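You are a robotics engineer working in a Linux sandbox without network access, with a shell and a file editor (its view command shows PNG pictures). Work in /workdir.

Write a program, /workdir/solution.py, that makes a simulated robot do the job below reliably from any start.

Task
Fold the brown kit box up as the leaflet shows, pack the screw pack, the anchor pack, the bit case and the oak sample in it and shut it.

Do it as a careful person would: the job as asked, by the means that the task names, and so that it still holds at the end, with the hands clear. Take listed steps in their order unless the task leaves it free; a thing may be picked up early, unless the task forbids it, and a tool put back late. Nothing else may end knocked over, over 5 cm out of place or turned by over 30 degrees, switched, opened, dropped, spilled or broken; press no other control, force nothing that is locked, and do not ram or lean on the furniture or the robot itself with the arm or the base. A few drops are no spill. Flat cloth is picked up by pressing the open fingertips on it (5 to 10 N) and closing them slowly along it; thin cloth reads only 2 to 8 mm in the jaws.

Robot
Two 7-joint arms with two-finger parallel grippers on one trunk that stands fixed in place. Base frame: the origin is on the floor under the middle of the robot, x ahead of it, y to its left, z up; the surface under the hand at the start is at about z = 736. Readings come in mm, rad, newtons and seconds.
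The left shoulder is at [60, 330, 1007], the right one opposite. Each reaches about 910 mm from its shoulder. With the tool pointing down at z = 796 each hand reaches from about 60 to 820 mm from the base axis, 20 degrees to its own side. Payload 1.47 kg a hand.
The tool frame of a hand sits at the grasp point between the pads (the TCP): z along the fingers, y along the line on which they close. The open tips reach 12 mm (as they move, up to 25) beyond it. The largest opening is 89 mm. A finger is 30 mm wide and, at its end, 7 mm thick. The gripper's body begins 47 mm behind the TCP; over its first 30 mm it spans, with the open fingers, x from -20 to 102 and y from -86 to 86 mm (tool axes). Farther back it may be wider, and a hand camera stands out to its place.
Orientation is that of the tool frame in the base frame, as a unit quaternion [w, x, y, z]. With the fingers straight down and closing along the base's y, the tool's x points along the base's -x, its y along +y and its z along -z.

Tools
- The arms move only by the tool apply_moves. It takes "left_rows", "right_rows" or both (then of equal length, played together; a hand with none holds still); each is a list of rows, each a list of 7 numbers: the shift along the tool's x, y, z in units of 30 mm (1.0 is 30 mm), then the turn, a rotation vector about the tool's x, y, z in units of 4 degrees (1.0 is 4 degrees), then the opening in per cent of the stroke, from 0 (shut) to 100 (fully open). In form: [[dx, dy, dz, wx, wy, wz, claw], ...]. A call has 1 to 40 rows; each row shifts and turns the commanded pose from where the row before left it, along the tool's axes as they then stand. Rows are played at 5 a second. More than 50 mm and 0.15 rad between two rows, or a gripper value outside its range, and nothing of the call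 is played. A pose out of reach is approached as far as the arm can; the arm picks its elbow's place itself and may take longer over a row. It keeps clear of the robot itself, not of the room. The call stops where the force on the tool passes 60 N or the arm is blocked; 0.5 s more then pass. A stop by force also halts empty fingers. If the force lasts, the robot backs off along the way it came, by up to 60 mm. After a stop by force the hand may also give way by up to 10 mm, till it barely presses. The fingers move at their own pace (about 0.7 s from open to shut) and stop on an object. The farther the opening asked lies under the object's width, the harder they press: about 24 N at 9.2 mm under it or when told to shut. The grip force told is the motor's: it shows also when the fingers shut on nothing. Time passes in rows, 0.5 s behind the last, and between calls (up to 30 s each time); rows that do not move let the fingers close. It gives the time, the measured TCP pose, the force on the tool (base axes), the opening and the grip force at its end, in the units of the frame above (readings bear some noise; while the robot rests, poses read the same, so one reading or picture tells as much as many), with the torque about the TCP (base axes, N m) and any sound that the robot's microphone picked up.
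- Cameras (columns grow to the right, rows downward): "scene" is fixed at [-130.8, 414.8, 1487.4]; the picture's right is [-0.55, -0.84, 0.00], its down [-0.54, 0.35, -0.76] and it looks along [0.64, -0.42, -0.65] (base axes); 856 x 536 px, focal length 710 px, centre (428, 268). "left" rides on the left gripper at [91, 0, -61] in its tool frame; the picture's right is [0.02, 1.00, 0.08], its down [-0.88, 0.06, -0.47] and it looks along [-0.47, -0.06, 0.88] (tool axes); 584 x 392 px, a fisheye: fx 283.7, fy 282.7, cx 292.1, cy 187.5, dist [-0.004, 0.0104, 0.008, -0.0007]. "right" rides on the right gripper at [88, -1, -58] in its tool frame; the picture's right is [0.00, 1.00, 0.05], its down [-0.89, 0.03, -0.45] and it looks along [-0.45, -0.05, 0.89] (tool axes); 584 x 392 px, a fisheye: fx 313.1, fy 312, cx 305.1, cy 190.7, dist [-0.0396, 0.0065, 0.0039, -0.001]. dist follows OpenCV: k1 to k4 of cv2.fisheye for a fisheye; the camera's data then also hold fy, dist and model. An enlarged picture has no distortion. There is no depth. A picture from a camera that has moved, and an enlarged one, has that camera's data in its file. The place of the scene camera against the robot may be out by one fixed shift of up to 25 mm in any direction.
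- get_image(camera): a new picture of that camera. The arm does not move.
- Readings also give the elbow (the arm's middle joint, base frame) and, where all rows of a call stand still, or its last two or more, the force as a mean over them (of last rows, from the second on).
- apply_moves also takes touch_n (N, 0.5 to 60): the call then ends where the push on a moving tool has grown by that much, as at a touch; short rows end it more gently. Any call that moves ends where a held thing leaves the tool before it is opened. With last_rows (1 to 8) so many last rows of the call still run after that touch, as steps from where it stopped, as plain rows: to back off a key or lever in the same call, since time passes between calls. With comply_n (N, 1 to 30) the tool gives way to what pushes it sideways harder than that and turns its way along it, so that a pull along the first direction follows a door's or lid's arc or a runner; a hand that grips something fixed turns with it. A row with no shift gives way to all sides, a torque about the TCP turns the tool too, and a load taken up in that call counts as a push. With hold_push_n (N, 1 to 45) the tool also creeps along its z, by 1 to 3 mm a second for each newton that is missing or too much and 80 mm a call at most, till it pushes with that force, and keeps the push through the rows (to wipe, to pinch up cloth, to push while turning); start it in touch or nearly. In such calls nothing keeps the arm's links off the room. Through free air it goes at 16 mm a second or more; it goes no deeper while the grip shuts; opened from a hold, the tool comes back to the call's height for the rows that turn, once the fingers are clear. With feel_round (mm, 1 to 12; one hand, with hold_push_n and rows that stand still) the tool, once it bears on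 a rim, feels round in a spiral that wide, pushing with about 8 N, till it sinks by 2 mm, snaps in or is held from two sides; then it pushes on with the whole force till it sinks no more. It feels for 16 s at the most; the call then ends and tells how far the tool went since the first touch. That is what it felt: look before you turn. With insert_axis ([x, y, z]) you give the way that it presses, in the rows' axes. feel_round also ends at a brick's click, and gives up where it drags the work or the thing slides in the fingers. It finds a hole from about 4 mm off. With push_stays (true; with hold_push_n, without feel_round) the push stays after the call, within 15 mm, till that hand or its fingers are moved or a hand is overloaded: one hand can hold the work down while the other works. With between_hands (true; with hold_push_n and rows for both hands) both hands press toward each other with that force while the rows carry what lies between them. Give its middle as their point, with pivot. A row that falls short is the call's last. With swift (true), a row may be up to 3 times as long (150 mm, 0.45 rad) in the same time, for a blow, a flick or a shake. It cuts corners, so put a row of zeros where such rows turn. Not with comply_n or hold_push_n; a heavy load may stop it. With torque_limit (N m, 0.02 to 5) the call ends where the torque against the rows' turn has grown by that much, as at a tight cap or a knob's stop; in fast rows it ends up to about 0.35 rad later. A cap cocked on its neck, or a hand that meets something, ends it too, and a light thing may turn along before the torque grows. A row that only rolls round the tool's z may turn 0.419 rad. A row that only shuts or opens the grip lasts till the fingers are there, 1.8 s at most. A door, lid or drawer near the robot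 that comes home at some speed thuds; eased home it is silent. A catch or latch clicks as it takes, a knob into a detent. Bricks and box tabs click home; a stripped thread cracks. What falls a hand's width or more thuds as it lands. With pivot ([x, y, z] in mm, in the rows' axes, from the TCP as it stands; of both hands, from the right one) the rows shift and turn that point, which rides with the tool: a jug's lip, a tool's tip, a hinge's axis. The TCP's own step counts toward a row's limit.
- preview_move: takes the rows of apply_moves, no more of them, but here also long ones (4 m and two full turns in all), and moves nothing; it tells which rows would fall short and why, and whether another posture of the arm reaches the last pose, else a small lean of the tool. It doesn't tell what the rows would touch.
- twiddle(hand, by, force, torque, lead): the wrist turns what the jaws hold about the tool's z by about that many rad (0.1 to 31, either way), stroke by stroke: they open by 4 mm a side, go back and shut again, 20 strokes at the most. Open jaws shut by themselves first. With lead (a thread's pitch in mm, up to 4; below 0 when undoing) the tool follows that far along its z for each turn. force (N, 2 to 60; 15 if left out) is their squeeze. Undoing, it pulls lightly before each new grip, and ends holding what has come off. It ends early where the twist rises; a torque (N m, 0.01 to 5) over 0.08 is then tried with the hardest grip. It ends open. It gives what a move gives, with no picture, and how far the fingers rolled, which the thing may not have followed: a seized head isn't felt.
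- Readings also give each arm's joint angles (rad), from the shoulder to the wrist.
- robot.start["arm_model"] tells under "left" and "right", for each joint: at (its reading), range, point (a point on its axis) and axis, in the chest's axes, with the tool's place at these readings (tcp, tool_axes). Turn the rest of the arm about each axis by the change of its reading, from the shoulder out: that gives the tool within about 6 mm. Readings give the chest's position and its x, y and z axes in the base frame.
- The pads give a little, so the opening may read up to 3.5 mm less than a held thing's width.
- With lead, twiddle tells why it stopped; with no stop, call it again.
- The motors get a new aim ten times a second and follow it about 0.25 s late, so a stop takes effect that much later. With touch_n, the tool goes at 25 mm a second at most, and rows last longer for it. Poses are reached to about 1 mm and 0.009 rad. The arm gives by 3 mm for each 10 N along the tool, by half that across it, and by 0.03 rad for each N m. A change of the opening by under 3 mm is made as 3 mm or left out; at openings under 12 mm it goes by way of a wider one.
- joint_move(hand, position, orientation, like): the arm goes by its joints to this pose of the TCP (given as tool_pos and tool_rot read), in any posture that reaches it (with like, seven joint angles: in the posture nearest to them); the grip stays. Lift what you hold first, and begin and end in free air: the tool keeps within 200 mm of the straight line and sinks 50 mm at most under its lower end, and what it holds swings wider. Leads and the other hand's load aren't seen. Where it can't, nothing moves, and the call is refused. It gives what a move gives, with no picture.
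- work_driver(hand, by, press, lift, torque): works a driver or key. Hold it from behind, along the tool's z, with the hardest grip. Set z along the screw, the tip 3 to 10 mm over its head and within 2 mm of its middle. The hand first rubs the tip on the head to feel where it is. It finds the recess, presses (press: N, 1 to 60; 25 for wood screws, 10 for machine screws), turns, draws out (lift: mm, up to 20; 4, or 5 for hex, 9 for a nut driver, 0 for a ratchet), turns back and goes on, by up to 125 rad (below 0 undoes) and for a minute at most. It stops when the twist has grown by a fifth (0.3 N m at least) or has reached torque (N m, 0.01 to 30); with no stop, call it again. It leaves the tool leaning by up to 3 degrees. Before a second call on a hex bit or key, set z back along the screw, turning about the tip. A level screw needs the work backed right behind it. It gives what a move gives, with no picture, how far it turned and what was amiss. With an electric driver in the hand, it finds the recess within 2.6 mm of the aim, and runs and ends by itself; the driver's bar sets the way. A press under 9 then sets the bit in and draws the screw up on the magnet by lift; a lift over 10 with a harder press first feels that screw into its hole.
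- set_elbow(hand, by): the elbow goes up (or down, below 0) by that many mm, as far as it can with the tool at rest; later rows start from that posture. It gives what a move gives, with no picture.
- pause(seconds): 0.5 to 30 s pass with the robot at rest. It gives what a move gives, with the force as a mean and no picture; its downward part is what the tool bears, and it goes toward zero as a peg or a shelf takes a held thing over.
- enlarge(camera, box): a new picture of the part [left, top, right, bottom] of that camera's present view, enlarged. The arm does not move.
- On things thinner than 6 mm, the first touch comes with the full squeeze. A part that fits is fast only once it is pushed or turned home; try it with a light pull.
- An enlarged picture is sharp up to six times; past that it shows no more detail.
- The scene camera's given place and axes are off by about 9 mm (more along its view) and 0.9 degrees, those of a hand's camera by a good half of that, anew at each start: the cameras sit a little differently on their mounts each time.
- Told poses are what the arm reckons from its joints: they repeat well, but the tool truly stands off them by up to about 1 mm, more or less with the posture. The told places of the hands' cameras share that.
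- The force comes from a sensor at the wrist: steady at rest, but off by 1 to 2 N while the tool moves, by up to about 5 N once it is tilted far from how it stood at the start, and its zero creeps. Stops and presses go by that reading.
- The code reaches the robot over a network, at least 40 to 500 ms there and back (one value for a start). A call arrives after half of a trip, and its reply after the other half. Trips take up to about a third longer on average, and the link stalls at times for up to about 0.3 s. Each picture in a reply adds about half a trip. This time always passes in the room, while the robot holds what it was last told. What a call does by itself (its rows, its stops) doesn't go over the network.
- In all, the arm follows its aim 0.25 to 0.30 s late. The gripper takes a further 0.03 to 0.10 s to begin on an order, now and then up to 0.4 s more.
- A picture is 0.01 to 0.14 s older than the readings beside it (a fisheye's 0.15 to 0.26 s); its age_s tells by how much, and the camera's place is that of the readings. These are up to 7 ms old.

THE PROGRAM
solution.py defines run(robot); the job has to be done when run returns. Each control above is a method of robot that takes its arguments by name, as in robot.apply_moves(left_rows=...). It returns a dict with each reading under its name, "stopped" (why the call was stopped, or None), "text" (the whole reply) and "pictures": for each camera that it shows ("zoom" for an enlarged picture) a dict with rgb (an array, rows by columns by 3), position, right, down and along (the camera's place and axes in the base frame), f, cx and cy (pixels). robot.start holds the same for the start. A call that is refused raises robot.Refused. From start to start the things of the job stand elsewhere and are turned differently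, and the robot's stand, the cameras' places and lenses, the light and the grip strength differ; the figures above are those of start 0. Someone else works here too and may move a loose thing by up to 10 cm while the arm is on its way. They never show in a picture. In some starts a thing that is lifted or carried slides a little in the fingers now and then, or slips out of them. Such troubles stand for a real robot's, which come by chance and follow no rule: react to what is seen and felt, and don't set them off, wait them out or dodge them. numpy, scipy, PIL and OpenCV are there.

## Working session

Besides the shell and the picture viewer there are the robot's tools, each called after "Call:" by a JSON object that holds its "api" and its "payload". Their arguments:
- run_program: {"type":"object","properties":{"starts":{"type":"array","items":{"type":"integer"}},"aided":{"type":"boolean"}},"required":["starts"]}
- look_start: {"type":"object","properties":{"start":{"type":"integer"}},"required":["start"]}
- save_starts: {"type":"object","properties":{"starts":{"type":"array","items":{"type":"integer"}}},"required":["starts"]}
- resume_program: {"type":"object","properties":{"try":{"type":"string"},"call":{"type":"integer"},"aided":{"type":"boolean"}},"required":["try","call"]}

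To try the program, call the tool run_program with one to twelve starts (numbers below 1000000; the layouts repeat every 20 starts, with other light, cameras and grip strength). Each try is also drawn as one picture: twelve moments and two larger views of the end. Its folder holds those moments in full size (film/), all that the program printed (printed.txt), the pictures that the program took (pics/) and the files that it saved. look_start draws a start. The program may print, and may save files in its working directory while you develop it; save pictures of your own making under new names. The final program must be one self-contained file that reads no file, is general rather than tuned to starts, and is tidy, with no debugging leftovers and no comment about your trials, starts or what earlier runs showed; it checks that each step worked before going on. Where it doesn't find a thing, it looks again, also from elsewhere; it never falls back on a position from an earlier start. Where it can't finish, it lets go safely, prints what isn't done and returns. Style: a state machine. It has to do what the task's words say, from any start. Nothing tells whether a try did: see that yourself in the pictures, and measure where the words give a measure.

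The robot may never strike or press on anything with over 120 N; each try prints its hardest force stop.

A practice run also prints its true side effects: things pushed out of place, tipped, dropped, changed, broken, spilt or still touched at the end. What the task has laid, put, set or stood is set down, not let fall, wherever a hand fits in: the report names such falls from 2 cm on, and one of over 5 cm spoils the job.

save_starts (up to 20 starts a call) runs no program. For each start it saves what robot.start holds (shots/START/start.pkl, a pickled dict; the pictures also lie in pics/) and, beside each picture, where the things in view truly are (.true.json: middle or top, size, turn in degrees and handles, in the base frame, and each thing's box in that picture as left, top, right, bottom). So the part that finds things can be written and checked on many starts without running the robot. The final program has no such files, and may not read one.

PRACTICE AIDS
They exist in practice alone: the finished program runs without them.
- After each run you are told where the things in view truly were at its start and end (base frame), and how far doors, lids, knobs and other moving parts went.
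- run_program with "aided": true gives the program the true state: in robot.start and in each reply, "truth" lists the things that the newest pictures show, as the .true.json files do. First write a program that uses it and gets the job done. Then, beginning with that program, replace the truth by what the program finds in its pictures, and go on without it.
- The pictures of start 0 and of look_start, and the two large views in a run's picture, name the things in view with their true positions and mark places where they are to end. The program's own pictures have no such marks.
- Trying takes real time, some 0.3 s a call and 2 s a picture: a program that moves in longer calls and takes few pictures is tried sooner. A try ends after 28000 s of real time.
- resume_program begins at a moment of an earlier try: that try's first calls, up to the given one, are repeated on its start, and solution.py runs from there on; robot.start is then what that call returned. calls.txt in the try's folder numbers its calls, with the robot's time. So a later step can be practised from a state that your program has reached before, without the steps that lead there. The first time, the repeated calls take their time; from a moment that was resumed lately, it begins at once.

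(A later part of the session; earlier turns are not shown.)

```bash
cd /workdir && cat src/c_vision.py; grep -h "pry:9" runs/04[4-9]*/log.txt runs/05[0-5]*/log.txt | head -40
```

```text
# ---------------------------------------------------------------- seeing

DARK = 70


class View:
    """One picture.  `mount` corrects its camera's told place: a turn (rad) and a shift, in the camera's axes."""

    def __init__(self, camera, picture, mount):
        self.camera, self.lens, self.mount = camera, picture, mount
        self.told = Frame(picture['position'], np.column_stack([picture[k] for k in ('right', 'down', 'along')]))
        self.rgb = np.asarray(picture['rgb'], np.float32)
        soft = cv2.GaussianBlur(self.rgb, (0, 0), 0.7) + 12
        self.log = np.log(soft)
        self.light = soft.max(axis=2)

    @property
    def frame(self):
        return self.told * Frame(self.mount[3:], cv2.Rodrigues(self.mount[:3])[0])

    def tone(self, hue):
        return self.log @ hue.astype(np.float32)

    def project(self, points):
        lens = self.lens
        x, y, z = np.moveaxis(self.frame.into(points), -1, 0)
        if lens.get('model') == 'fisheye':
            r = np.hypot(x, y) + 1e-9
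            angle = np.minimum(np.arctan2(r, z), 1.7)
            scale = angle * np.polyval([*lens['dist'][::-1], 1], angle ** 2) / r
        else:
            scale = 1 / np.maximum(z, 20)
        return np.stack([lens['cx'] + lens['f'] * x * scale, lens['cy'] + lens.get('fy', lens['f']) * y * scale], -1)

    def shows(self, pixels, margin=3):
        rows, columns = self.light.shape
        inside = np.all((pixels > margin) & (pixels < np.array([columns, rows]) - 1 - margin), axis=-1)
        off_centre = np.hypot(pixels[..., 0] - self.lens['cx'], pixels[..., 1] - self.lens['cy'])
        return inside & (off_centre < 0.97 * self.lens['f'])

    def cover(self, outlines):
        """The pixels inside any of these closed outlines in the room."""
        mask = np.zeros(self.light.shape, np.uint8)
        steps = np.arange(8)[None, :, None] / 8
        for corners in outlines:
            rim = corners[:, None] + steps * (np.roll(corners, -1, 0) - corners)[:, None]
            cv2.fillPoly(mask, [np.round(self.project(rim.reshape(-1, 3)) * 8).astype(np.int32)], 1, shift=3)
        return mask

    def hide(self, shape):
        """Treat what this shape covers like the dark fingers, as out of sight."""
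        self.light[grow(self.cover(shape.faces()), 10) > 0] = 0

    def level(self, shape):
        """The picture scaled from 0 for the table's hue to 1 for the shape's."""
        mask, tone = self.cover(shape.faces()), self.tone(shape.hue)
        ring = (grow(mask, 20) > mask) & (self.light > DARK)
        inside = (mask > 0) & (self.light > DARK + 25)
        if ring.sum() < 100 or inside.sum() < 100:
            return np.zeros_like(tone)
        table, own = np.percentile(tone[ring], 25), np.median(tone[inside])
        return np.clip((tone - table) / max(own - table, 0.1), 0, 1).astype(np.float32)


def grow(mask, cells):
    """The mask widened by so many cells, or narrowed if they are negative."""
    return (cv2.dilate if cells > 0 else cv2.erode)(mask.astype(np.uint8), np.ones((2 * abs(cells) + 1,) * 2))


def sample(image, pixels):
    pixels = pixels.astype(np.float32)
    return cv2.remap(image, pixels[..., 0], pixels[..., 1], cv2.INTER_LINEAR, borderMode=cv2.BORDER_REPLICATE)


def edge_points(edges, index, along, face):
    start, end, half = np.moveaxis(edges[index], 1, 0)
    return start + (end - start) * along[:, None] + half * face[:, None]


class Outline:
    """Points on a shape's expected outline in one view, each paired with the edge found near it."""

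    def __init__(self, view, shape, search):
        self.view = view
        edges = shape.edges()
        lengths = np.linalg.norm(edges[:, 1] - edges[:, 0], axis=1)
        spots = [(i, (k + 1) / (n + 1)) for i, n in enumerate((lengths / 6 - 0.5).astype(int)) for k in range(n)]
        index, along = np.array([i for i, _ in spots]), np.array([t for _, t in spots])
        mask = view.cover(shape.faces())

        middle = edge_points(edges, index, along, 0 * along)
        pixels = view.project(middle)
        normal = (view.project(edge_points(edges, index, along + 0.01, 0 * along)) - pixels)[:, ::-1] * (1, -1)
        normal /= np.linalg.norm(normal, axis=1, keepdims=True) + 1e-9

        def across(image, offsets):
            return sample(image, pixels[:, None] + normal[:, None] * np.asarray(offsets, float)[None, :, None])

        normal[across(mask, [5])[:, 0] > across(mask, [-5])[:, 0]] *= -1
        face = np.sign(np.sum((view.project(edge_points(edges, index, along, 0 * along + 1)) - pixels) * normal, axis=1))
        # The cut edge of card that lies on the table is dark, so there only the top face's edge shows.
        face[(edges[index, 2, 2] > 0.45 * CARD) & (middle[:, 2] < shape['z'] + 2 * CARD)] = 1
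        pixels = view.project(edge_points(edges, index, along, face))
        usable = view.shows(pixels, 6) & across(mask, [-2, -4]).all(1) & ~across(mask, [4, 6, 8]).any(1)
        usable &= across(view.light, [-4, 4]).max(1) > DARK
        self.expected = int(usable.sum())

        offsets = np.arange(-search - 4, search + 4.1, 0.5)
        level = view.level(shape)
        profile = across(level, offsets)
        sums = np.cumsum(profile, axis=1)
        inner, outer = (sums[:, 7:-9] - sums[:, 1:-15]) / 6, (sums[:, 15:-1] - sums[:, 9:-7]) / 6
        best = np.argmax(inner - outer - 0.1 * np.abs(offsets[8:-8]) / search, axis=1)
        rows = np.arange(len(best))
        usable &= (inner[rows, best] > 0.7) & ((inner - outer)[rows, best] > 0.35)
        light = across(view.light, offsets)
        usable &= light[rows, best + 16] > 0.4 * light[rows, best]

        near = best[:, None] + np.arange(1, 14)
        colours = across(view.rgb, offsets)[rows[:, None], near]
        change = np.maximum(np.diff(np.linalg.norm(colours - colours[:, :1], axis=2), axis=1), 1e-3) ** 3
        shift = np.sum(change * (offsets[near[:, 1:]] - 0.25), axis=1) / change.sum(axis=1)
        self.spots = index[usable], along[usable], face[usable]
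        self.normal = normal[usable]
        self.found = (pixels + normal * shift[:, None])[usable]

    def misses(self, edges):
        return np.sum((self.view.project(edge_points(edges, *self.spots)) - self.found) * self.normal, axis=1)


MOUNT_DOUBT = np.array([0.01, 0.01, 0.01, 4, 4, 8])


def fit(shape, views, doubts, searches, mounts=()):
    """Adjust the values named in `doubts` (and the given camera mounts, in place) to the edges in the views.

    Returns the shape, the share of the expected outline that fits, and how uncertain each value still is."""
    names = list(doubts)
    prior = np.array([shape[n] for n in names] + [0] * 6 * len(mounts))
    doubt = np.array([doubts[n] for n in names] + list(MOUNT_DOUBT) * len(mounts), float)
    state = np.concatenate([prior[:len(names)], *mounts])

    def adopt(values):
        for i, mount in enumerate(mounts):
            mount[:] = values[len(names) + 6 * i:][:6]
        return shape.changed(dict(zip(names, values)))

    def misses(values):
        edges = adopt(values).edges()
        return np.concatenate([outline.misses(edges) for outline in outlines])

    for search in searches:
        outlines = [Outline(view, adopt(state), search) for view in views]
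        miss = misses(state)
        slope = np.column_stack([(misses(state + nudge) - miss) / 0.01 for nudge in np.diag(doubt) * 0.01])
        step = np.zeros(len(state))
        for scale in (search, search / 2, search / 4, search / 4):
            weight = 1 / (1 + ((miss + slope @ step) / scale) ** 2) ** 2 / max(1, search / 3) ** 2
            stiffness = slope.T @ (slope * weight[:, None]) + np.eye(len(state))
            step = np.linalg.solve(stiffness, (prior - state) / doubt - slope.T @ (weight * miss))
        state = state + step * doubt
    share = np.sum(np.abs(misses(state)) < 1.5) / max(1, sum(outline.expected for outline in outlines))
    spread = np.sqrt(np.diag(np.linalg.inv(stiffness))) * doubt
    return adopt(state), share, dict(zip(names, spread))


def overlap_with(views, shape):
    """A function that tells how well a shape like this one covers what has its hue in the views."""
    gains = [(view.level(shape) - 0.6) * (view.light > DARK) for view in views]
    return lambda other: sum(float(gain[view.cover(other.faces()) > 0].sum()) for view, gain in zip(views, gains))


def climb(shape, views, steps):
    """Change the named values, in ever smaller steps, for as long as the shape covers more of its hue."""
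    overlap = overlap_with(views, shape)
    best = overlap(shape)
    for scale in (1, 1, 1, 1, 0.5, 0.5, 0.25, 0.25):
        for name, step in steps.items():
            for other in [shape.changed({name: shape[name] + way * step * scale}) for way in SIDES]:
                score = overlap(other)
                if score > best + 10:
                    shape, best = other, score
    return shape


class TopView:
    """A level grid in the room, on which pictures are laid out as seen from above."""

    def __init__(self, low, high, z, pitch):
        self.low, self.pitch = np.array(low, float), pitch
        x, y = np.meshgrid(*[np.arange(a, b, pitch) for a, b in zip(low, high)])
        self.points = np.dstack([x, y, np.full(x.shape, z)])

    def lay(self, view, image):
        """The image on the grid, and where the view has a clear sight of the grid."""
        pixels = view.project(self.points)
        return sample(image, pixels), view.shows(pixels) & (sample(view.light, pixels) > DARK)

    def cell(self, points):
        return (np.asarray(points)[..., :2] - self.low) / self.pitch

    def place(self, cells):
        return np.asarray(cells) * self.pitch + self.low

    def cover(self, outlines):
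        mask = np.zeros(self.points.shape[:2], np.uint8)
        for corners in outlines:
            cv2.fillPoly(mask, [np.round(self.cell(corners)).astype(np.int32)], 1)
        return mask

    def tint(self, view, box):
        """How each cell's hue (red over green, green over blue) differs from the table's, and where that is seen."""
        hues, seen = self.lay(view, cv2.blur(-np.diff(view.log, axis=2), (3, 3)))
        seen &= self.lay(view, grow(view.cover(box.faces()), 3))[0] == 0
        middle = np.clip(view.frame.origin[0], 540, 720), 50
        table = hues[seen & np.all(np.abs(self.points[..., :2] - middle) < (130, 520), axis=2)]
        if len(table) < 200:
            return hues, seen & False
        usual = np.median(table, axis=0)
        for _ in range(4):
            usual = np.average(table, axis=0, weights=np.exp(-np.sum((table - usual) ** 2, axis=1) / 0.005) + 1e-9)
        return hues - usual, seen


TYPICAL_SIZE = {'w': 210.0, 'd': 155.0, 'h': 49.0}
THING_DOUBT = {'x': 10, 'y': 10, 'yaw': 20, 'length': 5, 'width': 3}


def spot_blank(views, table_z):
    """A first guess of where the flat blank lies: where its shape is warm in hue and its surroundings are cold."""
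    grid = TopView((-50, -700), (1050, 800), table_z, 5)
    total, count = 0, 1e-6
    for view in views:
        warmth, seen = grid.lay(view, view.tone(Box.hue))
        if seen.sum() > 500:
            cold, warm = np.percentile(warmth[seen], (10, 96))
            total, count = total + seen * (np.clip((warmth - cold) / max(warm - cold, 0.2), 0, 1) - 0.5), count + seen
    picture = (total / count).astype(np.float32)
    around = TopView((-400, -400), (401, 401), table_z, grid.pitch)
    best = -np.inf, None
    for yaw in range(0, 360, 3):
        box = Box({**TYPICAL_SIZE, 'yaw': yaw, 'z': table_z})
        shape = around.cover(box.faces())
        pattern = 2.0 * shape - grow(shape, 4) - 0.7 * grow(shape, -5)
        _, score, _, cell = cv2.minMaxLoc(cv2.filter2D(picture, -1, pattern, borderType=cv2.BORDER_CONSTANT))
        if score > best[0]:
            best = score, box.changed(dict(zip('xy', grid.place(cell))))
    return best[1]


def spot_things(view, box):
    """The things that lie on the table in this view, each with a score of how well it is seen."""
    grid = TopView((200, -650), (1000, 800), box['z'] + 12, 2)
    tint, seen = grid.tint(view, box)
    strength = np.linalg.norm(tint, axis=2)
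    found = []
    for mask in (tint.sum(axis=2) > 0.3, tint.sum(axis=2) < -0.15):
        mask = grow(grow(grow(mask & seen, 3), -5), 2)
        for contour in cv2.findContours(mask, cv2.RETR_EXTERNAL, cv2.CHAIN_APPROX_SIMPLE)[0]:
            middle, sides, yaw = cv2.minAreaRect(contour)
            width, length = np.sort(sides) * grid.pitch
            if not (20 < width < 90 and 45 < length < 160):
                continue
            blob = cv2.drawContours(np.zeros_like(mask), [contour], 0, 1, -1) > 0
            ring = (grow(blob, 10) > grow(blob, 4)) & seen
            if ring.sum() < 50 or np.mean(strength[ring] < 0.09) < 0.5:
                continue
            hue = bearing(tint[blob & (strength >= np.percentile(strength[blob], 40))].mean(axis=0))
            for name, (usual_length, usual_width, _, (low, high)) in THINGS.items():
                if low <= hue < high:
                    guess = Thing(name, {**dict(zip('xy', grid.place(middle))), 'z': box['z'], 'length': usual_length,
                                         'width': usual_width, 'yaw': yaw + 90 * (sides[0] < sides[1])})
                    thing, share, spread = fit(guess, [view], THING_DOUBT, (8, 6, 4, 3))
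                    if share > 0.55 and abs(thing['length'] / usual_length - 1) + abs(thing['width'] / usual_width - 1) < 0.4:
                        found.append((share / (spread['x'] + spread['y']), thing))
    return found


class TableMap:
    """Where the table is and what stands on it.  `things` is the caller's own record, and may change."""

    def __init__(self, views, box, things):
        self.grid = grid = TopView((100, -650), (1000, 800), box['z'], 4)
        self.things = things
        bare, count = 0, 0
        for view in views:
            tint, seen = grid.tint(view, box)
            bare, count = bare + (seen & (np.linalg.norm(cv2.blur(tint, (3, 3)), axis=2) < 0.06)), count + seen
        bare = grow(grow(bare > 0.3 * count, -2), 2)
        _, labels, stats, middles = cv2.connectedComponentsWithStats(grow(bare, -4))
        large = [i for i in range(1, len(stats)) if stats[i, cv2.CC_STAT_AREA] > 600 and grid.place(middles[i])[0] > 400]
        top = np.zeros_like(bare)
        if large:
            cv2.fillConvexPoly(top, cv2.convexHull(cv2.findNonZero(grow(np.isin(labels, large), 5))), 1)
        loose = grow(grid.cover(box.faces()), 3) | grow(grid.cover([thing.faces()[0] for thing in things.values()]), 5)
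        free = grow(grow(bare | loose | (grow(top, -6) == 0) & (grid.points[..., 0] < 550), 3), -2)

        def depth(mask):
            return cv2.distanceTransform(mask, cv2.DIST_L2, 5) * grid.pitch

        self.clearances, self.margins = depth(free) - depth(1 - free), depth(top) - depth(1 - top)

    def clearance(self, points):
        """How far the points are from anything on the table except the box."""
        gaps = [sample(self.clearances, self.grid.cell(points))]
        for thing in self.things.values():
            beyond = np.abs(thing.frame.into(points)[..., :2]) - (thing['length'] / 2, thing['width'] / 2)
            gaps.append(np.linalg.norm(np.maximum(beyond, 0), axis=-1) + np.minimum(beyond.max(axis=-1), 0) - 3)
        return np.min(gaps, axis=0)

    def margin(self, points):
        """How far inside the table's edge the points lie."""
        return sample(self.margins, self.grid.cell(points))

    def fences(self):
        """Points over the outline of whatever stands on the table and is not part of the job."""
        outline = self.grid.points[(-16 < self.clearances) & (self.clearances < -10)][::3]
        return np.vstack([outline + Z * z for z in (30, 90, 150)])


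25 pry:9 B [-98.8 35.9 40.9] f[-8 1 2] w89 ls=43 E[1 -1 0]0 
25 pry:9 B [-95.1 36.8 34.8] f[-6 1 1] w89 ls=43 E[1 1 -1]-0 
39 pry:9 F [83.8 -25.1 36.4] f[0 0 0] w89 rs=13 E[0 -2 0]-0 
43 pry:9 F [80.3 -26.3 36.2] f[4 -1 -1] w89 rs=58 E[0 -2 0]-0 
55 pry:9 F [-83.2 -24.6 36.5] f[0 0 0] w89 ls=2 E[5 0 0]0 
25 pry:9 F [-95. -25.7 35.4] f[-7 -2 1] w89 ls=44 E[1 -1 -1]1 
53 pry:9 F [93.7 -25. 33.6] f[0 0 0] w89 E[-3 -1 -1]0 
57 pry:9 F [90.2 -25.4 33.3] f[0 0 0] w89 E[-5 -2 -1]0 
61 pry:9 F [88.7 -25.7 31.8] f[8 -1 1] w89 rs=38 E[-10 -2 -1]-1 
114 pry:9 F [-0.5 -94.3 64.9] f[1 -8 4] w89 fw=23 iw=14 wt=25 E[-1 0 -1]0 
35 pry:9 F [-113.7 -32.2 6.8] f[-11 0 0] w89 el-46 ls=2 E[0 -1 -1]0 
83 pry:9 F [114.9 -30.2 3.7] f[11 -1 7] w89 E[0 -1 -1]-0 
87 pry:9 F [112.6 -29.8 4. ] f[12 0 7] w89 E[-3 -2 -1]-0 
150 pry:9 F [-1.6 -146.1 4.7] f[1 -10 2] w89 E[0 0 -1]-0 
154 pry:9 F [-1. -145.8 4.6] f[0 -13 2] w89 E[0 0 -1]-0 
35 pry:9 F [102. -32.7 8.3] f[12 -1 0] w89 rs=4 E[0 -2 0]-1 
39 pry:9 F [98.3 -30. 12.2] f[13 1 4] w89 rs=24 E[0 -3 0]-1 
52 pry:9 F [-99.4 -30.3 4.2] f[-11 -1 5] w89 E[3 -1 0]-0 
56 pry:9 F [-95.9 -29.6 3.8] f[-13 -2 7] w89 E[6 0 0]1 
119 pry:9 F [1.2 -132.3 4.9] f[-1 -11 2] w89 E[0 0 0]0 
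123 pry:9 F [1.8 -130.7 4.7] f[0 -12 1] w89 E[0 1 0]0 
34 pry:9 F [-112.7 -32. 6. ] f[-10 -2 0] w89 ls=2 E[1 0 0]1 
64 pry:9 F [108.7 -30.1 4.4] f[8 0 5] w89 E[-5 1 0]-0 
68 pry:9 F [103. -29.1 3.8] f[11 -2 7] w89 E[-11 2 0]-0 
113 pry:9 F [-0.5 -123.2 4.7] f[-1 -10 1] w89 E[-1 4 0]-0 
117 pry:9 F [-1.6 -120.3 4.6] f[-1 -13 2] w89 E[-2 5 0]-0 
150 pry:9 F [-1.2 -146.2 4.9] f[0 -11 2] w89 E[0 0 -1]-0 
154 pry:9 F [-0.5 -145.7 4.8] f[0 -14 1] w89 E[0 0 -1]-0 
150 pry:9 F [-1.4 -146.4 4.8] f[0 -12 2] w89 E[0 -1 -1]-0 
154 pry:9 F [-0.9 -146.3 4.7] f[0 -14 1] w89 E[-1 -1 -1]-0 
150 pry:9 F [-0.4 -146.8 4.7] f[0 -12 2] w89 E[0 -1 -1]0 
154 pry:9 F [-0.9 -146.2 4.7] f[1 -14 2] w89 iw=-2 E[0 -1 -1]0 
156 pry:9 F [-0.8 -147.8 4.6] f[0 -11 2] w89 E[0 -2 -1]0 
160 pry:9 F [-1. -147.6 4.5] f[1 -13 2] w89 E[0 -2 -1]0 
164 pry:9 F [-1.3 -146.5 4.4] f[1 -16 3] w89 E[-1 -2 -1]0 
150 pry:9 F [0.2 -147. 4.4] f[2 -12 3] w89 E[0 -1 -1]0 
154 pry:9 F [-0.8 -146.8 4.5] f[2 -14 3] w89 E[0 -1 -1]0 
150 pry:9 F [-1.1 -146.9 4.8] f[0 -11 2] w89 E[-1 -1 -1]0 
154 pry:9 F [-1.7 -147. 4.8] f[1 -13 2] w89 E[-1 -1 -1]0 
150 pry:9 F [-0.8 -146.7 5. ] f[1 -12 1] w89 E[-1 -1 -1]0 
```

```bash
cd /workdir && dev/b
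```

```text
(no output)
```

Call:
{"api": "run_program", "payload": {"starts": [203,204,209,212,215,217], "aided": true}}

```text
start 203: the program ran to its end; ended at 727 s after 357 calls; force stops 0; side effects: none; picture: runs/060_start203/film.png
truly, at the start (base frame, mm): brown kit box middle [486.0, 91.0, 748.0], turned -168.0 degrees; screw pack middle [857.0, -294.0, 755.0], turned 70.0 degrees; brown kit box inside top [486.0, 89.0, 749.0], turned -168.0 degrees; anchor pack middle [483.0, 365.0, 756.0], turned -35.0 degrees; bit case middle [579.0, -437.0, 754.0], turned -143.0 degrees; oak sample middle [514.0, 510.0, 755.0], turned 24.0 degrees; brown kit box right lid wing middle [415.0, -139.0, 748.0], turned to 0.0 degrees (shut 90.0, open 0.0); brown kit box lid middle [529.0, -112.0, 748.0], turned to 0.0 degrees (shut 90.0, open 0.0); brown kit box inner wall middle [453.0, 245.0, 748.0], turned to 0.0 degrees (shut 90.0, open 0.0); brown kit box right back ear middle [384.0, -39.0, 748.0], turned to 0.0 degrees (shut 90.0, open 0.0); brown kit box lid flap middle [549.0, -207.0, 748.0], turned to 0.0 degrees (shut 90.0, open 0.0); brown kit box wall top middle [458.0, 221.0, 748.0], turned to -0.0 degrees (shut 90.0, open 0.0); brown kit box back wall middle [508.0, -13.0, 748.0], turned to -0.0 degrees (shut 90.0, open 0.0); brown kit box front wall middle [463.0, 196.0, 748.0], turned to -0.0 degrees (shut 90.0, open 0.0); brown kit box left front ear middle [586.0, 226.0, 748.0], turned to -0.0 degrees (shut 90.0, open 0.0); brown kit box right front ear middle [339.0, 173.0, 748.0], turned to -0.0 degrees (shut 90.0, open 0.0)
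truly, at the end (base frame, mm): brown kit box middle [461.0, 104.0, 748.0], turned -179.0 degrees; brown kit box inside top [461.0, 102.0, 749.0], turned -179.0 degrees; brown kit box wall top middle [460.0, 185.0, 792.0], turned to 89.2 degrees (shut 90.0, open 0.0); brown kit box front wall middle [460.0, 188.0, 770.0], turned to 89.3 degrees (shut 90.0, open 0.0); brown kit box back wall middle [463.0, 18.0, 770.0], turned to 87.3 degrees (shut 90.0, open 0.0); brown kit box inner wall middle [460.0, 181.0, 771.0], turned to 89.9 degrees (shut 90.0, open 0.0); brown kit box lid flap middle [460.0, 177.0, 770.0], turned to 85.4 degrees (shut 90.0, open 0.0); brown kit box lid middle [462.0, 97.0, 790.0], turned to 94.2 degrees (shut 90.0, open 0.0); brown kit box right lid wing middle [362.0, 97.0, 774.0], turned to 90.6 degrees (shut 90.0, open 0.0); brown kit box left lid wing middle [561.0, 101.0, 774.0], turned to 91.4 degrees (shut 90.0, open 0.0); brown kit box right side middle [357.0, 102.0, 770.0], turned to 89.4 degrees (shut 90.0, open 0.0); brown kit box left side middle [565.0, 106.0, 770.0], turned to 90.4 degrees (shut 90.0, open 0.0)
truly, parts that move: brown kit box right lid wing turns from 90 (shut) to 0 (open) degrees: 0 at the start, -0.7 to 166.5 on the way, 90.6 at the end; brown kit box lid turns from 90 (shut) to 0 (open) degrees: 0 at the start, -0.7 to 94.2 on the way, 94.2 at the end; brown kit box inner wall turns from 90 (shut) to 0 (open) degrees: 0 at the start, -0.7 to 107 on the way, 89.9 at the end; brown kit box right back ear turns from 90 (shut) to 0 (open) degrees: 0 at the start, 0 to 157.9 on the way, 89.4 at the end; brown kit box lid flap turns from 90 (shut) to 0 (open) degrees: 0 at the start, -0.7 to 99.6 on the way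, 85.4 at the end; brown kit box wall top turns from 90 (shut) to 0 (open) degrees: -0 at the start, -1 to 98.9 on the way, 89.2 at the end; brown kit box back wall turns from 90 (shut) to 0 (open) degrees: -0 at the start, -0 to 90.6 on the way, 87.3 at the end; brown kit box front wall turns from 90 (shut) to 0 (open) degrees: -0 at the start, -0 to 90.6 on the way, 89.3 at the end

start 204: the program ran to its end; ended at 790 s after 375 calls; force stops 0; side effects: none; picture: runs/060_start204/film.png
truly, at the start (base frame, mm): brown kit box middle [631.0, -71.0, 748.0], turned 3.0 degrees; screw pack middle [603.0, -355.0, 756.0], turned -3.0 degrees; brown kit box inside top [631.0, -70.0, 749.0], turned 3.0 degrees; anchor pack middle [503.0, -345.0, 756.0], turned 78.0 degrees; bit case middle [512.0, 363.0, 755.0], turned 66.0 degrees; oak sample middle [887.0, 219.0, 755.0], turned 4.0 degrees; brown kit box left front ear middle [512.0, -177.0, 748.0], turned to -0.0 degrees (shut 90.0, open 0.0); brown kit box inner wall middle [638.0, -226.0, 748.0], turned to -0.0 degrees (shut 90.0, open 0.0); brown kit box wall top middle [637.0, -198.0, 748.0], turned to -0.0 degrees (shut 90.0, open 0.0); brown kit box front wall middle [636.0, -170.0, 748.0], turned to -0.0 degrees (shut 90.0, open 0.0); brown kit box left side middle [508.0, -77.0, 748.0], turned to 0.0 degrees (shut 90.0, open 0.0); brown kit box left lid wing middle [509.0, 120.0, 748.0], turned to 0.0 degrees (shut 90.0, open 0.0); brown kit box left back ear middle [503.0, 22.0, 748.0], turned to 0.0 degrees (shut 90.0, open 0.0); brown kit box right front ear middle [759.0, -165.0, 748.0], turned to -0.0 degrees (shut 90.0, open 0.0); brown kit box lid middle [622.0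, 122.0, 748.0], turned to 0.0 degrees (shut 90.0, open 0.0); brown kit box lid flap middle [618.0, 211.0, 748.0], turned to 0.0 degrees (shut 90.0, open 0.0)
truly, at the end (base frame, mm): brown kit box wall top middle [477.0, -199.0, 797.0], turned to 89.6 degrees (shut 90.0, open 0.0); brown kit box front wall middle [477.0, -202.0, 773.0], turned to 89.4 degrees (shut 90.0, open 0.0); brown kit box back wall middle [478.0, -52.0, 773.0], turned to 87.6 degrees (shut 90.0, open 0.0); brown kit box inner wall middle [477.0, -195.0, 773.0], turned to 89.6 degrees (shut 90.0, open 0.0); brown kit box lid flap middle [477.0, -190.0, 772.0], turned to 85.2 degrees (shut 90.0, open 0.0); brown kit box lid middle [478.0, -120.0, 795.0], turned to 94.4 degrees (shut 90.0, open 0.0); brown kit box left lid wing middle [384.0, -122.0, 776.0], turned to 93.3 degrees (shut 90.0, open 0.0); brown kit box left side middle [379.0, -126.0, 773.0], turned to 89.6 degrees (shut 90.0, open 0.0); brown kit box right side middle [576.0, -128.0, 773.0], turned to 90.5 degrees (shut 90.0, open 0.0)
truly, parts that move: brown kit box left front ear turns from 90 (shut) to 0 (open) degrees: -0 at the start, -0 to 152.8 on the way, 89.6 at the end; brown kit box inner wall turns from 90 (shut) to 0 (open) degrees: -0 at the start, -0.7 to 108.5 on the way, 89.6 at the end; brown kit box wall top turns from 90 (shut) to 0 (open) degrees: -0 at the start, -1 to 98.8 on the way, 89.6 at the end; brown kit box front wall turns from 90 (shut) to 0 (open) degrees: -0 at the start, -0 to 90.5 on the way, 89.4 at the end; brown kit box left side turns from 90 (shut) to 0 (open) degrees: 0 at the start, 0 to 134 on the way, 89.6 at the end; brown kit box left lid wing turns from 90 (shut) to 0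 (open) degrees: 0 at the start, -0.3 to 170.7 on the way, 93.3 at the end; brown kit box left back ear turns from 90 (shut) to 0 (open) degrees: 0 at the start, -0.1 to 158.3 on the way, 89.4 at the end; brown kit box right front ear turns from 90 (shut) to 0 (open) degrees: -0 at the start, -0.4 to 150.5 on the way, 89.6 at the end

start 209: the program ran to its end; ended at 643 s after 372 calls; force stops 0; side effects: none; picture: runs/060_start209/film.png
truly, at the start (base frame, mm): brown kit box middle [612.0, 43.0, 751.0], turned 171.0 degrees; screw pack middle [568.0, -360.0, 759.0], turned -109.0 degrees; brown kit box inside top [611.0, 41.0, 753.0], turned 171.0 degrees; anchor pack middle [488.0, 306.0, 758.0], turned 123.0 degrees; bit case middle [734.0, -392.0, 758.0], turned -176.0 degrees; oak sample middle [679.0, 296.0, 759.0], turned -111.0 degrees; brown kit box right front ear middle [504.0, 163.0, 751.0], turned to -0.0 degrees (shut 90.0, open 0.0); brown kit box right side middle [488.0, 63.0, 751.0], turned to 0.0 degrees (shut 90.0, open 0.0); brown kit box right back ear middle [472.0, -34.0, 751.0], turned to 0.0 degrees (shut 90.0, open 0.0); brown kit box right lid wing middle [467.0, -131.0, 751.0], turned to 0.0 degrees (shut 90.0, open 0.0); brown kit box front wall middle [627.0, 141.0, 751.0], turned to -0.0 degrees (shut 90.0, open 0.0); brown kit box wall top middle [631.0, 167.0, 751.0], turned to -0.0 degrees (shut 90.0, open 0.0); brown kit box inner wall middle [636.0, 193.0, 751.0], turned to 0.0 degrees (shut 90.0, open 0.0); brown kit box lid flap middle [567.0, -235.0, 751.0], turned to 0.0 degrees (shut 90.0, open 0.0); brown kit box lid middle [581.0, -147.0, 751.0], turned to 0.0 degrees (shut 90.0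, open 0.0); brown kit box back wall middle [596.0, -54.0, 751.0], turned to -0.0 degrees (shut 90.0, open 0.0)
truly, at the end (base frame, mm): brown kit box inside top [484.0, 141.0, 753.0], turned -178.0 degrees; brown kit box wall top middle [482.0, 215.0, 798.0], turned to 88.9 degrees (shut 90.0, open 0.0); brown kit box back wall middle [486.0, 66.0, 775.0], turned to 87.4 degrees (shut 90.0, open 0.0); brown kit box front wall middle [482.0, 218.0, 775.0], turned to 89.4 degrees (shut 90.0, open 0.0); brown kit box inner wall middle [483.0, 211.0, 775.0], turned to 90.3 degrees (shut 90.0, open 0.0); brown kit box lid middle [485.0, 135.0, 795.0], turned to 95.2 degrees (shut 90.0, open 0.0); brown kit box right lid wing middle [387.0, 135.0, 777.0], turned to 88.2 degrees (shut 90.0, open 0.0); brown kit box right side middle [382.0, 140.0, 775.0], turned to 89.7 degrees (shut 90.0, open 0.0); brown kit box left side middle [586.0, 145.0, 775.0], turned to 90.1 degrees (shut 90.0, open 0.0)
truly, parts that move: brown kit box right front ear turns from 90 (shut) to 0 (open) degrees: -0 at the start, -0 to 149.5 on the way, 89.6 at the end; brown kit box right side turns from 90 (shut) to 0 (open) degrees: 0 at the start, 0 to 131.4 on the way, 89.7 at the end; brown kit box right back ear turns from 90 (shut) to 0 (open) degrees: 0 at the start, 0 to 157.7 on the way, 89.5 at the end; brown kit box right lid wing turns from 90 (shut) to 0 (open) degrees: 0 at the start, -1.8 to 163.6 on the way, 88.2 at the end; brown kit box front wall turns from 90 (shut) to 0 (open) degrees: -0 at the start, -0 to 90.6 on the way, 89.4 at the end; brown kit box wall top turns from 90 (shut) to 0 (open) degrees: -0 at the start, -1 to 98.8 on the way, 88.9 at the end; brown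 kit box inner wall turns from 90 (shut) to 0 (open) degrees: 0 at the start, -0.7 to 109.3 on the way, 90.3 at the end; brown kit box lid flap turns from 90 (shut) to 0 (open) degrees: 0 at the start, -0.2 to 95 on the way, 84.3 at the end

start 212: the program ran to its end; ended at 311 s after 140 calls; force stops 0; side effects: kit box is still touched; picture: runs/060_start212/film.png
truly, at the start (base frame, mm): brown kit box middle [437.0, 38.0, 743.0], turned -154.0 degrees; screw pack middle [438.0, -348.0, 751.0], turned -27.0 degrees; brown kit box inside top [438.0, 37.0, 745.0], turned -154.0 degrees; anchor pack middle [322.0, 370.0, 751.0], turned -51.0 degrees; bit case middle [649.0, -270.0, 750.0], turned 107.0 degrees; oak sample middle [413.0, 350.0, 751.0], turned -86.0 degrees; brown kit box right lid wing middle [409.0, -185.0, 743.0], turned to 0.0 degrees (shut 90.0, open 0.0); brown kit box inner wall middle [371.0, 171.0, 743.0], turned to -0.0 degrees (shut 90.0, open 0.0); brown kit box wall top middle [383.0, 147.0, 743.0], turned to -0.0 degrees (shut 90.0, open 0.0); brown kit box front wall middle [395.0, 123.0, 743.0], turned to -0.0 degrees (shut 90.0, open 0.0); brown kit box left front ear middle [514.0, 187.0, 743.0], turned to -0.0 degrees (shut 90.0, open 0.0); brown kit box right back ear middle [358.0, -106.0, 743.0], turned to 0.0 degrees (shut 90.0, open 0.0); brown kit box lid middle [519.0, -126.0, 743.0], turned to -0.0 degrees (shut 90.0, open 0.0); brown kit box lid flap middle [557.0, -203.0, 743.0], turned to 0.0 degrees (shut 90.0, open 0.0); brown kit box back wall middle [480.0, -47.0, 743.0], turned to -0.0 degrees (shut 90.0, open 0.0); brown kit box left side middle [558.0, 98.0, 743.0], turned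 to 0.0 degrees (shut 90.0, open 0.0)
truly, at the end (base frame, mm): brown kit box middle [481.0, 59.0, 743.0], turned -180.0 degrees; screw pack middle [438.0, -348.0, 751.0], turned -27.0 degrees; brown kit box inside top [481.0, 58.0, 745.0], turned -180.0 degrees; anchor pack middle [322.0, 370.0, 751.0], turned -51.0 degrees; bit case middle [649.0, -270.0, 750.0], turned 107.0 degrees; oak sample middle [413.0, 350.0, 751.0], turned -86.0 degrees; brown kit box back wall middle [482.0, -36.0, 743.0], turned to 0.1 degrees (shut 90.0, open 0.0); brown kit box right back ear middle [389.0, -9.0, 774.0], turned to 89.5 degrees (shut 90.0, open 0.0); brown kit box left back ear middle [574.0, -8.0, 774.0], turned to 88.9 degrees (shut 90.0, open 0.0); brown kit box right side middle [363.0, 58.0, 767.0], turned to 72.8 degrees (shut 90.0, open 0.0); brown kit box left side middle [599.0, 60.0, 767.0], turned to 73.8 degrees (shut 90.0, open 0.0); brown kit box lid middle [483.0, -125.0, 744.0], turned to -0.1 degrees (shut 90.0, open 0.0); brown kit box inner wall middle [481.0, 166.0, 806.0], turned to 1.5 degrees (shut 90.0, open 0.0); brown kit box front wall middle [481.0, 147.0, 760.0], turned to 42.4 degrees (shut 90.0, open 0.0); brown kit box right front ear middle [392.0, 132.0, 775.0], turned to 77.9 degrees (shut 90.0, open 0.0); brown kit box left front ear middle [569.0, 134.0, 775.0], turned to 76.6 degrees (shut 90.0, open 0.0)
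truly, parts that move: brown kit box right lid wing turns from 90 (shut) to 0 (open) degrees: 0 at the start, 0 to 0 on the way, 0 at the end; brown kit box inner wall turns from 90 (shut) to 0 (open) degrees: -0 at the start, -0.6 to 13.9 on the way, 1.5 at the end; brown kit box wall top turns from 90 (shut) to 0 (open) degrees: -0 at the start, -1 to 86.8 on the way, 44.8 at the end; brown kit box front wall turns from 90 (shut) to 0 (open) degrees: -0 at the start, -0 to 79.6 on the way, 42.4 at the end; brown kit box left front ear turns from 90 (shut) to 0 (open) degrees: -0 at the start, -0.8 to 149.8 on the way, 76.6 at the end; brown kit box right back ear turns from 90 (shut) to 0 (open) degrees: 0 at the start, 0 to 158.2 on the way, 89.5 at the end; brown kit box lid turns from 90 (shut) to 0 (open) degrees: -0 at the start, -0.1 to -0 on the way, -0.1 at the end; brown kit box lid flap turns from 90 (shut) to 0 (open) degrees: 0 at the start, 0 to 0 on the way, -0 at the end

start 215: the program ran to its end; ended at 610 s after 328 calls; force stops 0; side effects: none; picture: runs/060_start215/film.png
truly, at the start (base frame, mm): brown kit box middle [496.0, 125.0, 736.0], turned -169.0 degrees; screw pack middle [578.0, 429.0, 744.0], turned -114.0 degrees; brown kit box inside top [496.0, 123.0, 738.0], turned -169.0 degrees; anchor pack middle [559.0, 605.0, 744.0], turned 2.0 degrees; bit case middle [356.0, -214.0, 744.0], turned 88.0 degrees; oak sample middle [529.0, -341.0, 744.0], turned -179.0 degrees; brown kit box inner wall middle [465.0, 281.0, 736.0], turned to -0.0 degrees (shut 90.0, open 0.0); brown kit box wall top middle [470.0, 254.0, 736.0], turned to -0.0 degrees (shut 90.0, open 0.0); brown kit box front wall middle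 [476.0, 226.0, 736.0], turned to -0.0 degrees (shut 90.0, open 0.0); brown kit box left front ear middle [602.0, 253.0, 736.0], turned to -0.0 degrees (shut 90.0, open 0.0); brown kit box right front ear middle [349.0, 203.0, 736.0], turned to -0.0 degrees (shut 90.0, open 0.0); brown kit box right back ear middle [389.0, -1.0, 736.0], turned to 0.0 degrees (shut 90.0, open 0.0); brown kit box right lid wing middle [419.0, -98.0, 736.0], turned to 0.0 degrees (shut 90.0, open 0.0); brown kit box left side middle [622.0, 150.0, 736.0], turned to 0.0 degrees (shut 90.0, open 0.0); brown kit box right side middle [369.0, 100.0, 736.0], turned to 0.0 degrees (shut 90.0, open 0.0); brown kit box back wall middle [516.0, 24.0, 736.0], turned to -0.0 degrees (shut 90.0, open 0.0)
truly, at the end (base frame, mm): brown kit box wall top middle [464.0, 179.0, 786.0], turned to 90.5 degrees (shut 90.0, open 0.0); brown kit box front wall middle [464.0, 182.0, 761.0], turned to 89.4 degrees (shut 90.0, open 0.0); brown kit box back wall middle [467.0, 24.0, 761.0], turned to 87.6 degrees (shut 90.0, open 0.0); brown kit box inner wall middle [464.0, 175.0, 761.0], turned to 88.6 degrees (shut 90.0, open 0.0); brown kit box lid middle [465.0, 97.0, 783.0], turned to 94.7 degrees (shut 90.0, open 0.0); brown kit box right lid wing middle [366.0, 97.0, 764.0], turned to 93.1 degrees (shut 90.0, open 0.0); brown kit box right side middle [361.0, 102.0, 761.0], turned to 89.6 degrees (shut 90.0, open 0.0); brown kit box left side middle [570.0, 105.0, 761.0], turned to 90.2 degrees (shut 90.0, open 0.0)
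truly, parts that move: brown kit box inner wall turns from 90 (shut) to 0 (open) degrees: -0 at the start, -0.6 to 99.2 on the way, 88.6 at the end; brown kit box wall top turns from 90 (shut) to 0 (open) degrees: -0 at the start, -1 to 98.5 on the way, 90.5 at the end; brown kit box front wall turns from 90 (shut) to 0 (open) degrees: -0 at the start, -0 to 90.5 on the way, 89.4 at the end; brown kit box left front ear turns from 90 (shut) to 0 (open) degrees: -0 at the start, -0 to 151.7 on the way, 89.6 at the end; brown kit box right front ear turns from 90 (shut) to 0 (open) degrees: -0 at the start, -0 to 149.3 on the way, 89.6 at the end; brown kit box right back ear turns from 90 (shut) to 0 (open) degrees: 0 at the start, 0 to 156.3 on the way, 89.5 at the end; brown kit box right lid wing turns from 90 (shut) to 0 (open) degrees: 0 at the start, -1.3 to 171.3 on the way, 93.1 at the end; brown kit box left side turns from 90 (shut) to 0 (open) degrees: 0 at the start, 0 to 133.8 on the way, 90.2 at the end

start 217: the program ran to its end; ended at 299 s after 160 calls; force stops 0; side effects: kit box front is still touched; kit box inner is still touched; kit box left side is still touched; picture: runs/060_start217/film.png
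truly, at the start (base frame, mm): brown kit box middle [430.0, 271.0, 734.0], turned -171.0 degrees; screw pack middle [633.0, -189.0, 741.0], turned 149.0 degrees; brown kit box inside top [430.0, 270.0, 735.0], turned -171.0 degrees; anchor pack middle [365.0, 520.0, 742.0], turned -167.0 degrees; bit case middle [411.0, -159.0, 740.0], turned 18.0 degrees; oak sample middle [646.0, 513.0, 741.0], turned -22.0 degrees; brown kit box lid flap middle [471.0, -1.0, 734.0], turned to 0.0 degrees (shut 90.0, open 0.0); brown kit box lid middle [458.0, 85.0, 734.0], turned to 0.0 degrees (shut 90.0, open 0.0); brown kit box front wall middle [416.0, 367.0, 734.0], turned to -0.0 degrees (shut 90.0, open 0.0); brown kit box wall top middle [412.0, 393.0, 734.0], turned to -0.0 degrees (shut 90.0, open 0.0); brown kit box inner wall middle [408.0, 417.0, 734.0], turned to 0.0 degrees (shut 90.0, open 0.0); brown kit box right lid wing middle [339.0, 64.0, 734.0], turned to 0.0 degrees (shut 90.0, open 0.0); brown kit box right front ear middle [285.0, 353.0, 734.0], turned to -0.0 degrees (shut 90.0, open 0.0); brown kit box left lid wing middle [579.0, 100.0, 734.0], turned to 0.0 degrees (shut 90.0, open 0.0); brown kit box right side middle [300.0, 252.0, 734.0], turned to 0.0 degrees (shut 90.0, open 0.0); brown kit box back wall middle [445.0, 176.0, 734.0], turned to -0.0 degrees (shut 90.0, open 0.0)
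truly, at the end (base frame, mm): brown kit box middle [475.0, 192.0, 734.0], turned 180.0 degrees; screw pack middle [633.0, -189.0, 741.0], turned 149.0 degrees; brown kit box inside top [475.0, 191.0, 735.0], turned 180.0 degrees; anchor pack middle [365.0, 520.0, 742.0], turned -167.0 degrees; bit case middle [411.0, -159.0, 740.0], turned 18.0 degrees; oak sample middle [646.0, 513.0, 741.0], turned -22.0 degrees; brown kit box left side middle [584.0, 192.0, 756.0], turned to 90.4 degrees (shut 90.0, open 0.0); brown kit box wall top middle [475.0, 263.0, 778.0], turned to 98.9 degrees (shut 90.0, open 0.0); brown kit box inner wall middle [475.0, 251.0, 757.0], turned to 56.0 degrees (shut 90.0, open 0.0); brown kit box front wall middle [475.0, 267.0, 756.0], turned to 90.4 degrees (shut 90.0, open 0.0); brown kit box left back ear middle [559.0, 121.0, 756.0], turned to 89.3 degrees (shut 90.0, open 0.0); brown kit box right side middle [366.0, 193.0, 756.0], turned to 90.1 degrees (shut 90.0, open 0.0); brown kit box back wall middle [475.0, 96.0, 734.0], turned to 0.0 degrees (shut 90.0, open 0.0); brown kit box right back ear middle [391.0, 121.0, 756.0], turned to 88.3 degrees (shut 90.0, open 0.0); brown kit box left lid wing middle [596.0, 1.0, 734.0], turned to 0.0 degrees (shut 90.0, open 0.0); leaflet middle [775.0, 231.0, 865.0], turned -97.0 degrees
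truly, parts that move: brown kit box lid flap turns from 90 (shut) to 0 (open) degrees: 0 at the start, 0 to 0 on the way, -0 at the end; brown kit box lid turns from 90 (shut) to 0 (open) degrees: 0 at the start, -0.1 to 0 on the way, -0 at the end; brown kit box front wall turns from 90 (shut) to 0 (open) degrees: -0 at the start, -0 to 90.6 on the way, 90.4 at the end; brown kit box wall top turns from 90 (shut) to 0 (open) degrees: -0 at the start, -0.8 to 98.9 on the way, 98.9 at the end; brown kit box inner wall turns from 90 (shut) to 0 (open) degrees: 0 at the start, -0.5 to 56 on the way, 56 at the end; brown kit box right lid wing turns from 90 (shut) to 0 (open) degrees: 0 at the start, 0 to 0 on the way, 0 at the end; brown kit box right front ear turns from 90 (shut) to 0 (open) degrees: -0 at the start, -0 to 150.5 on the way, 89.8 at the end; brown kit box left lid wing turns from 90 (shut) to 0 (open) degrees: 0 at the start, 0 to 0 on the way, 0 at the end
```

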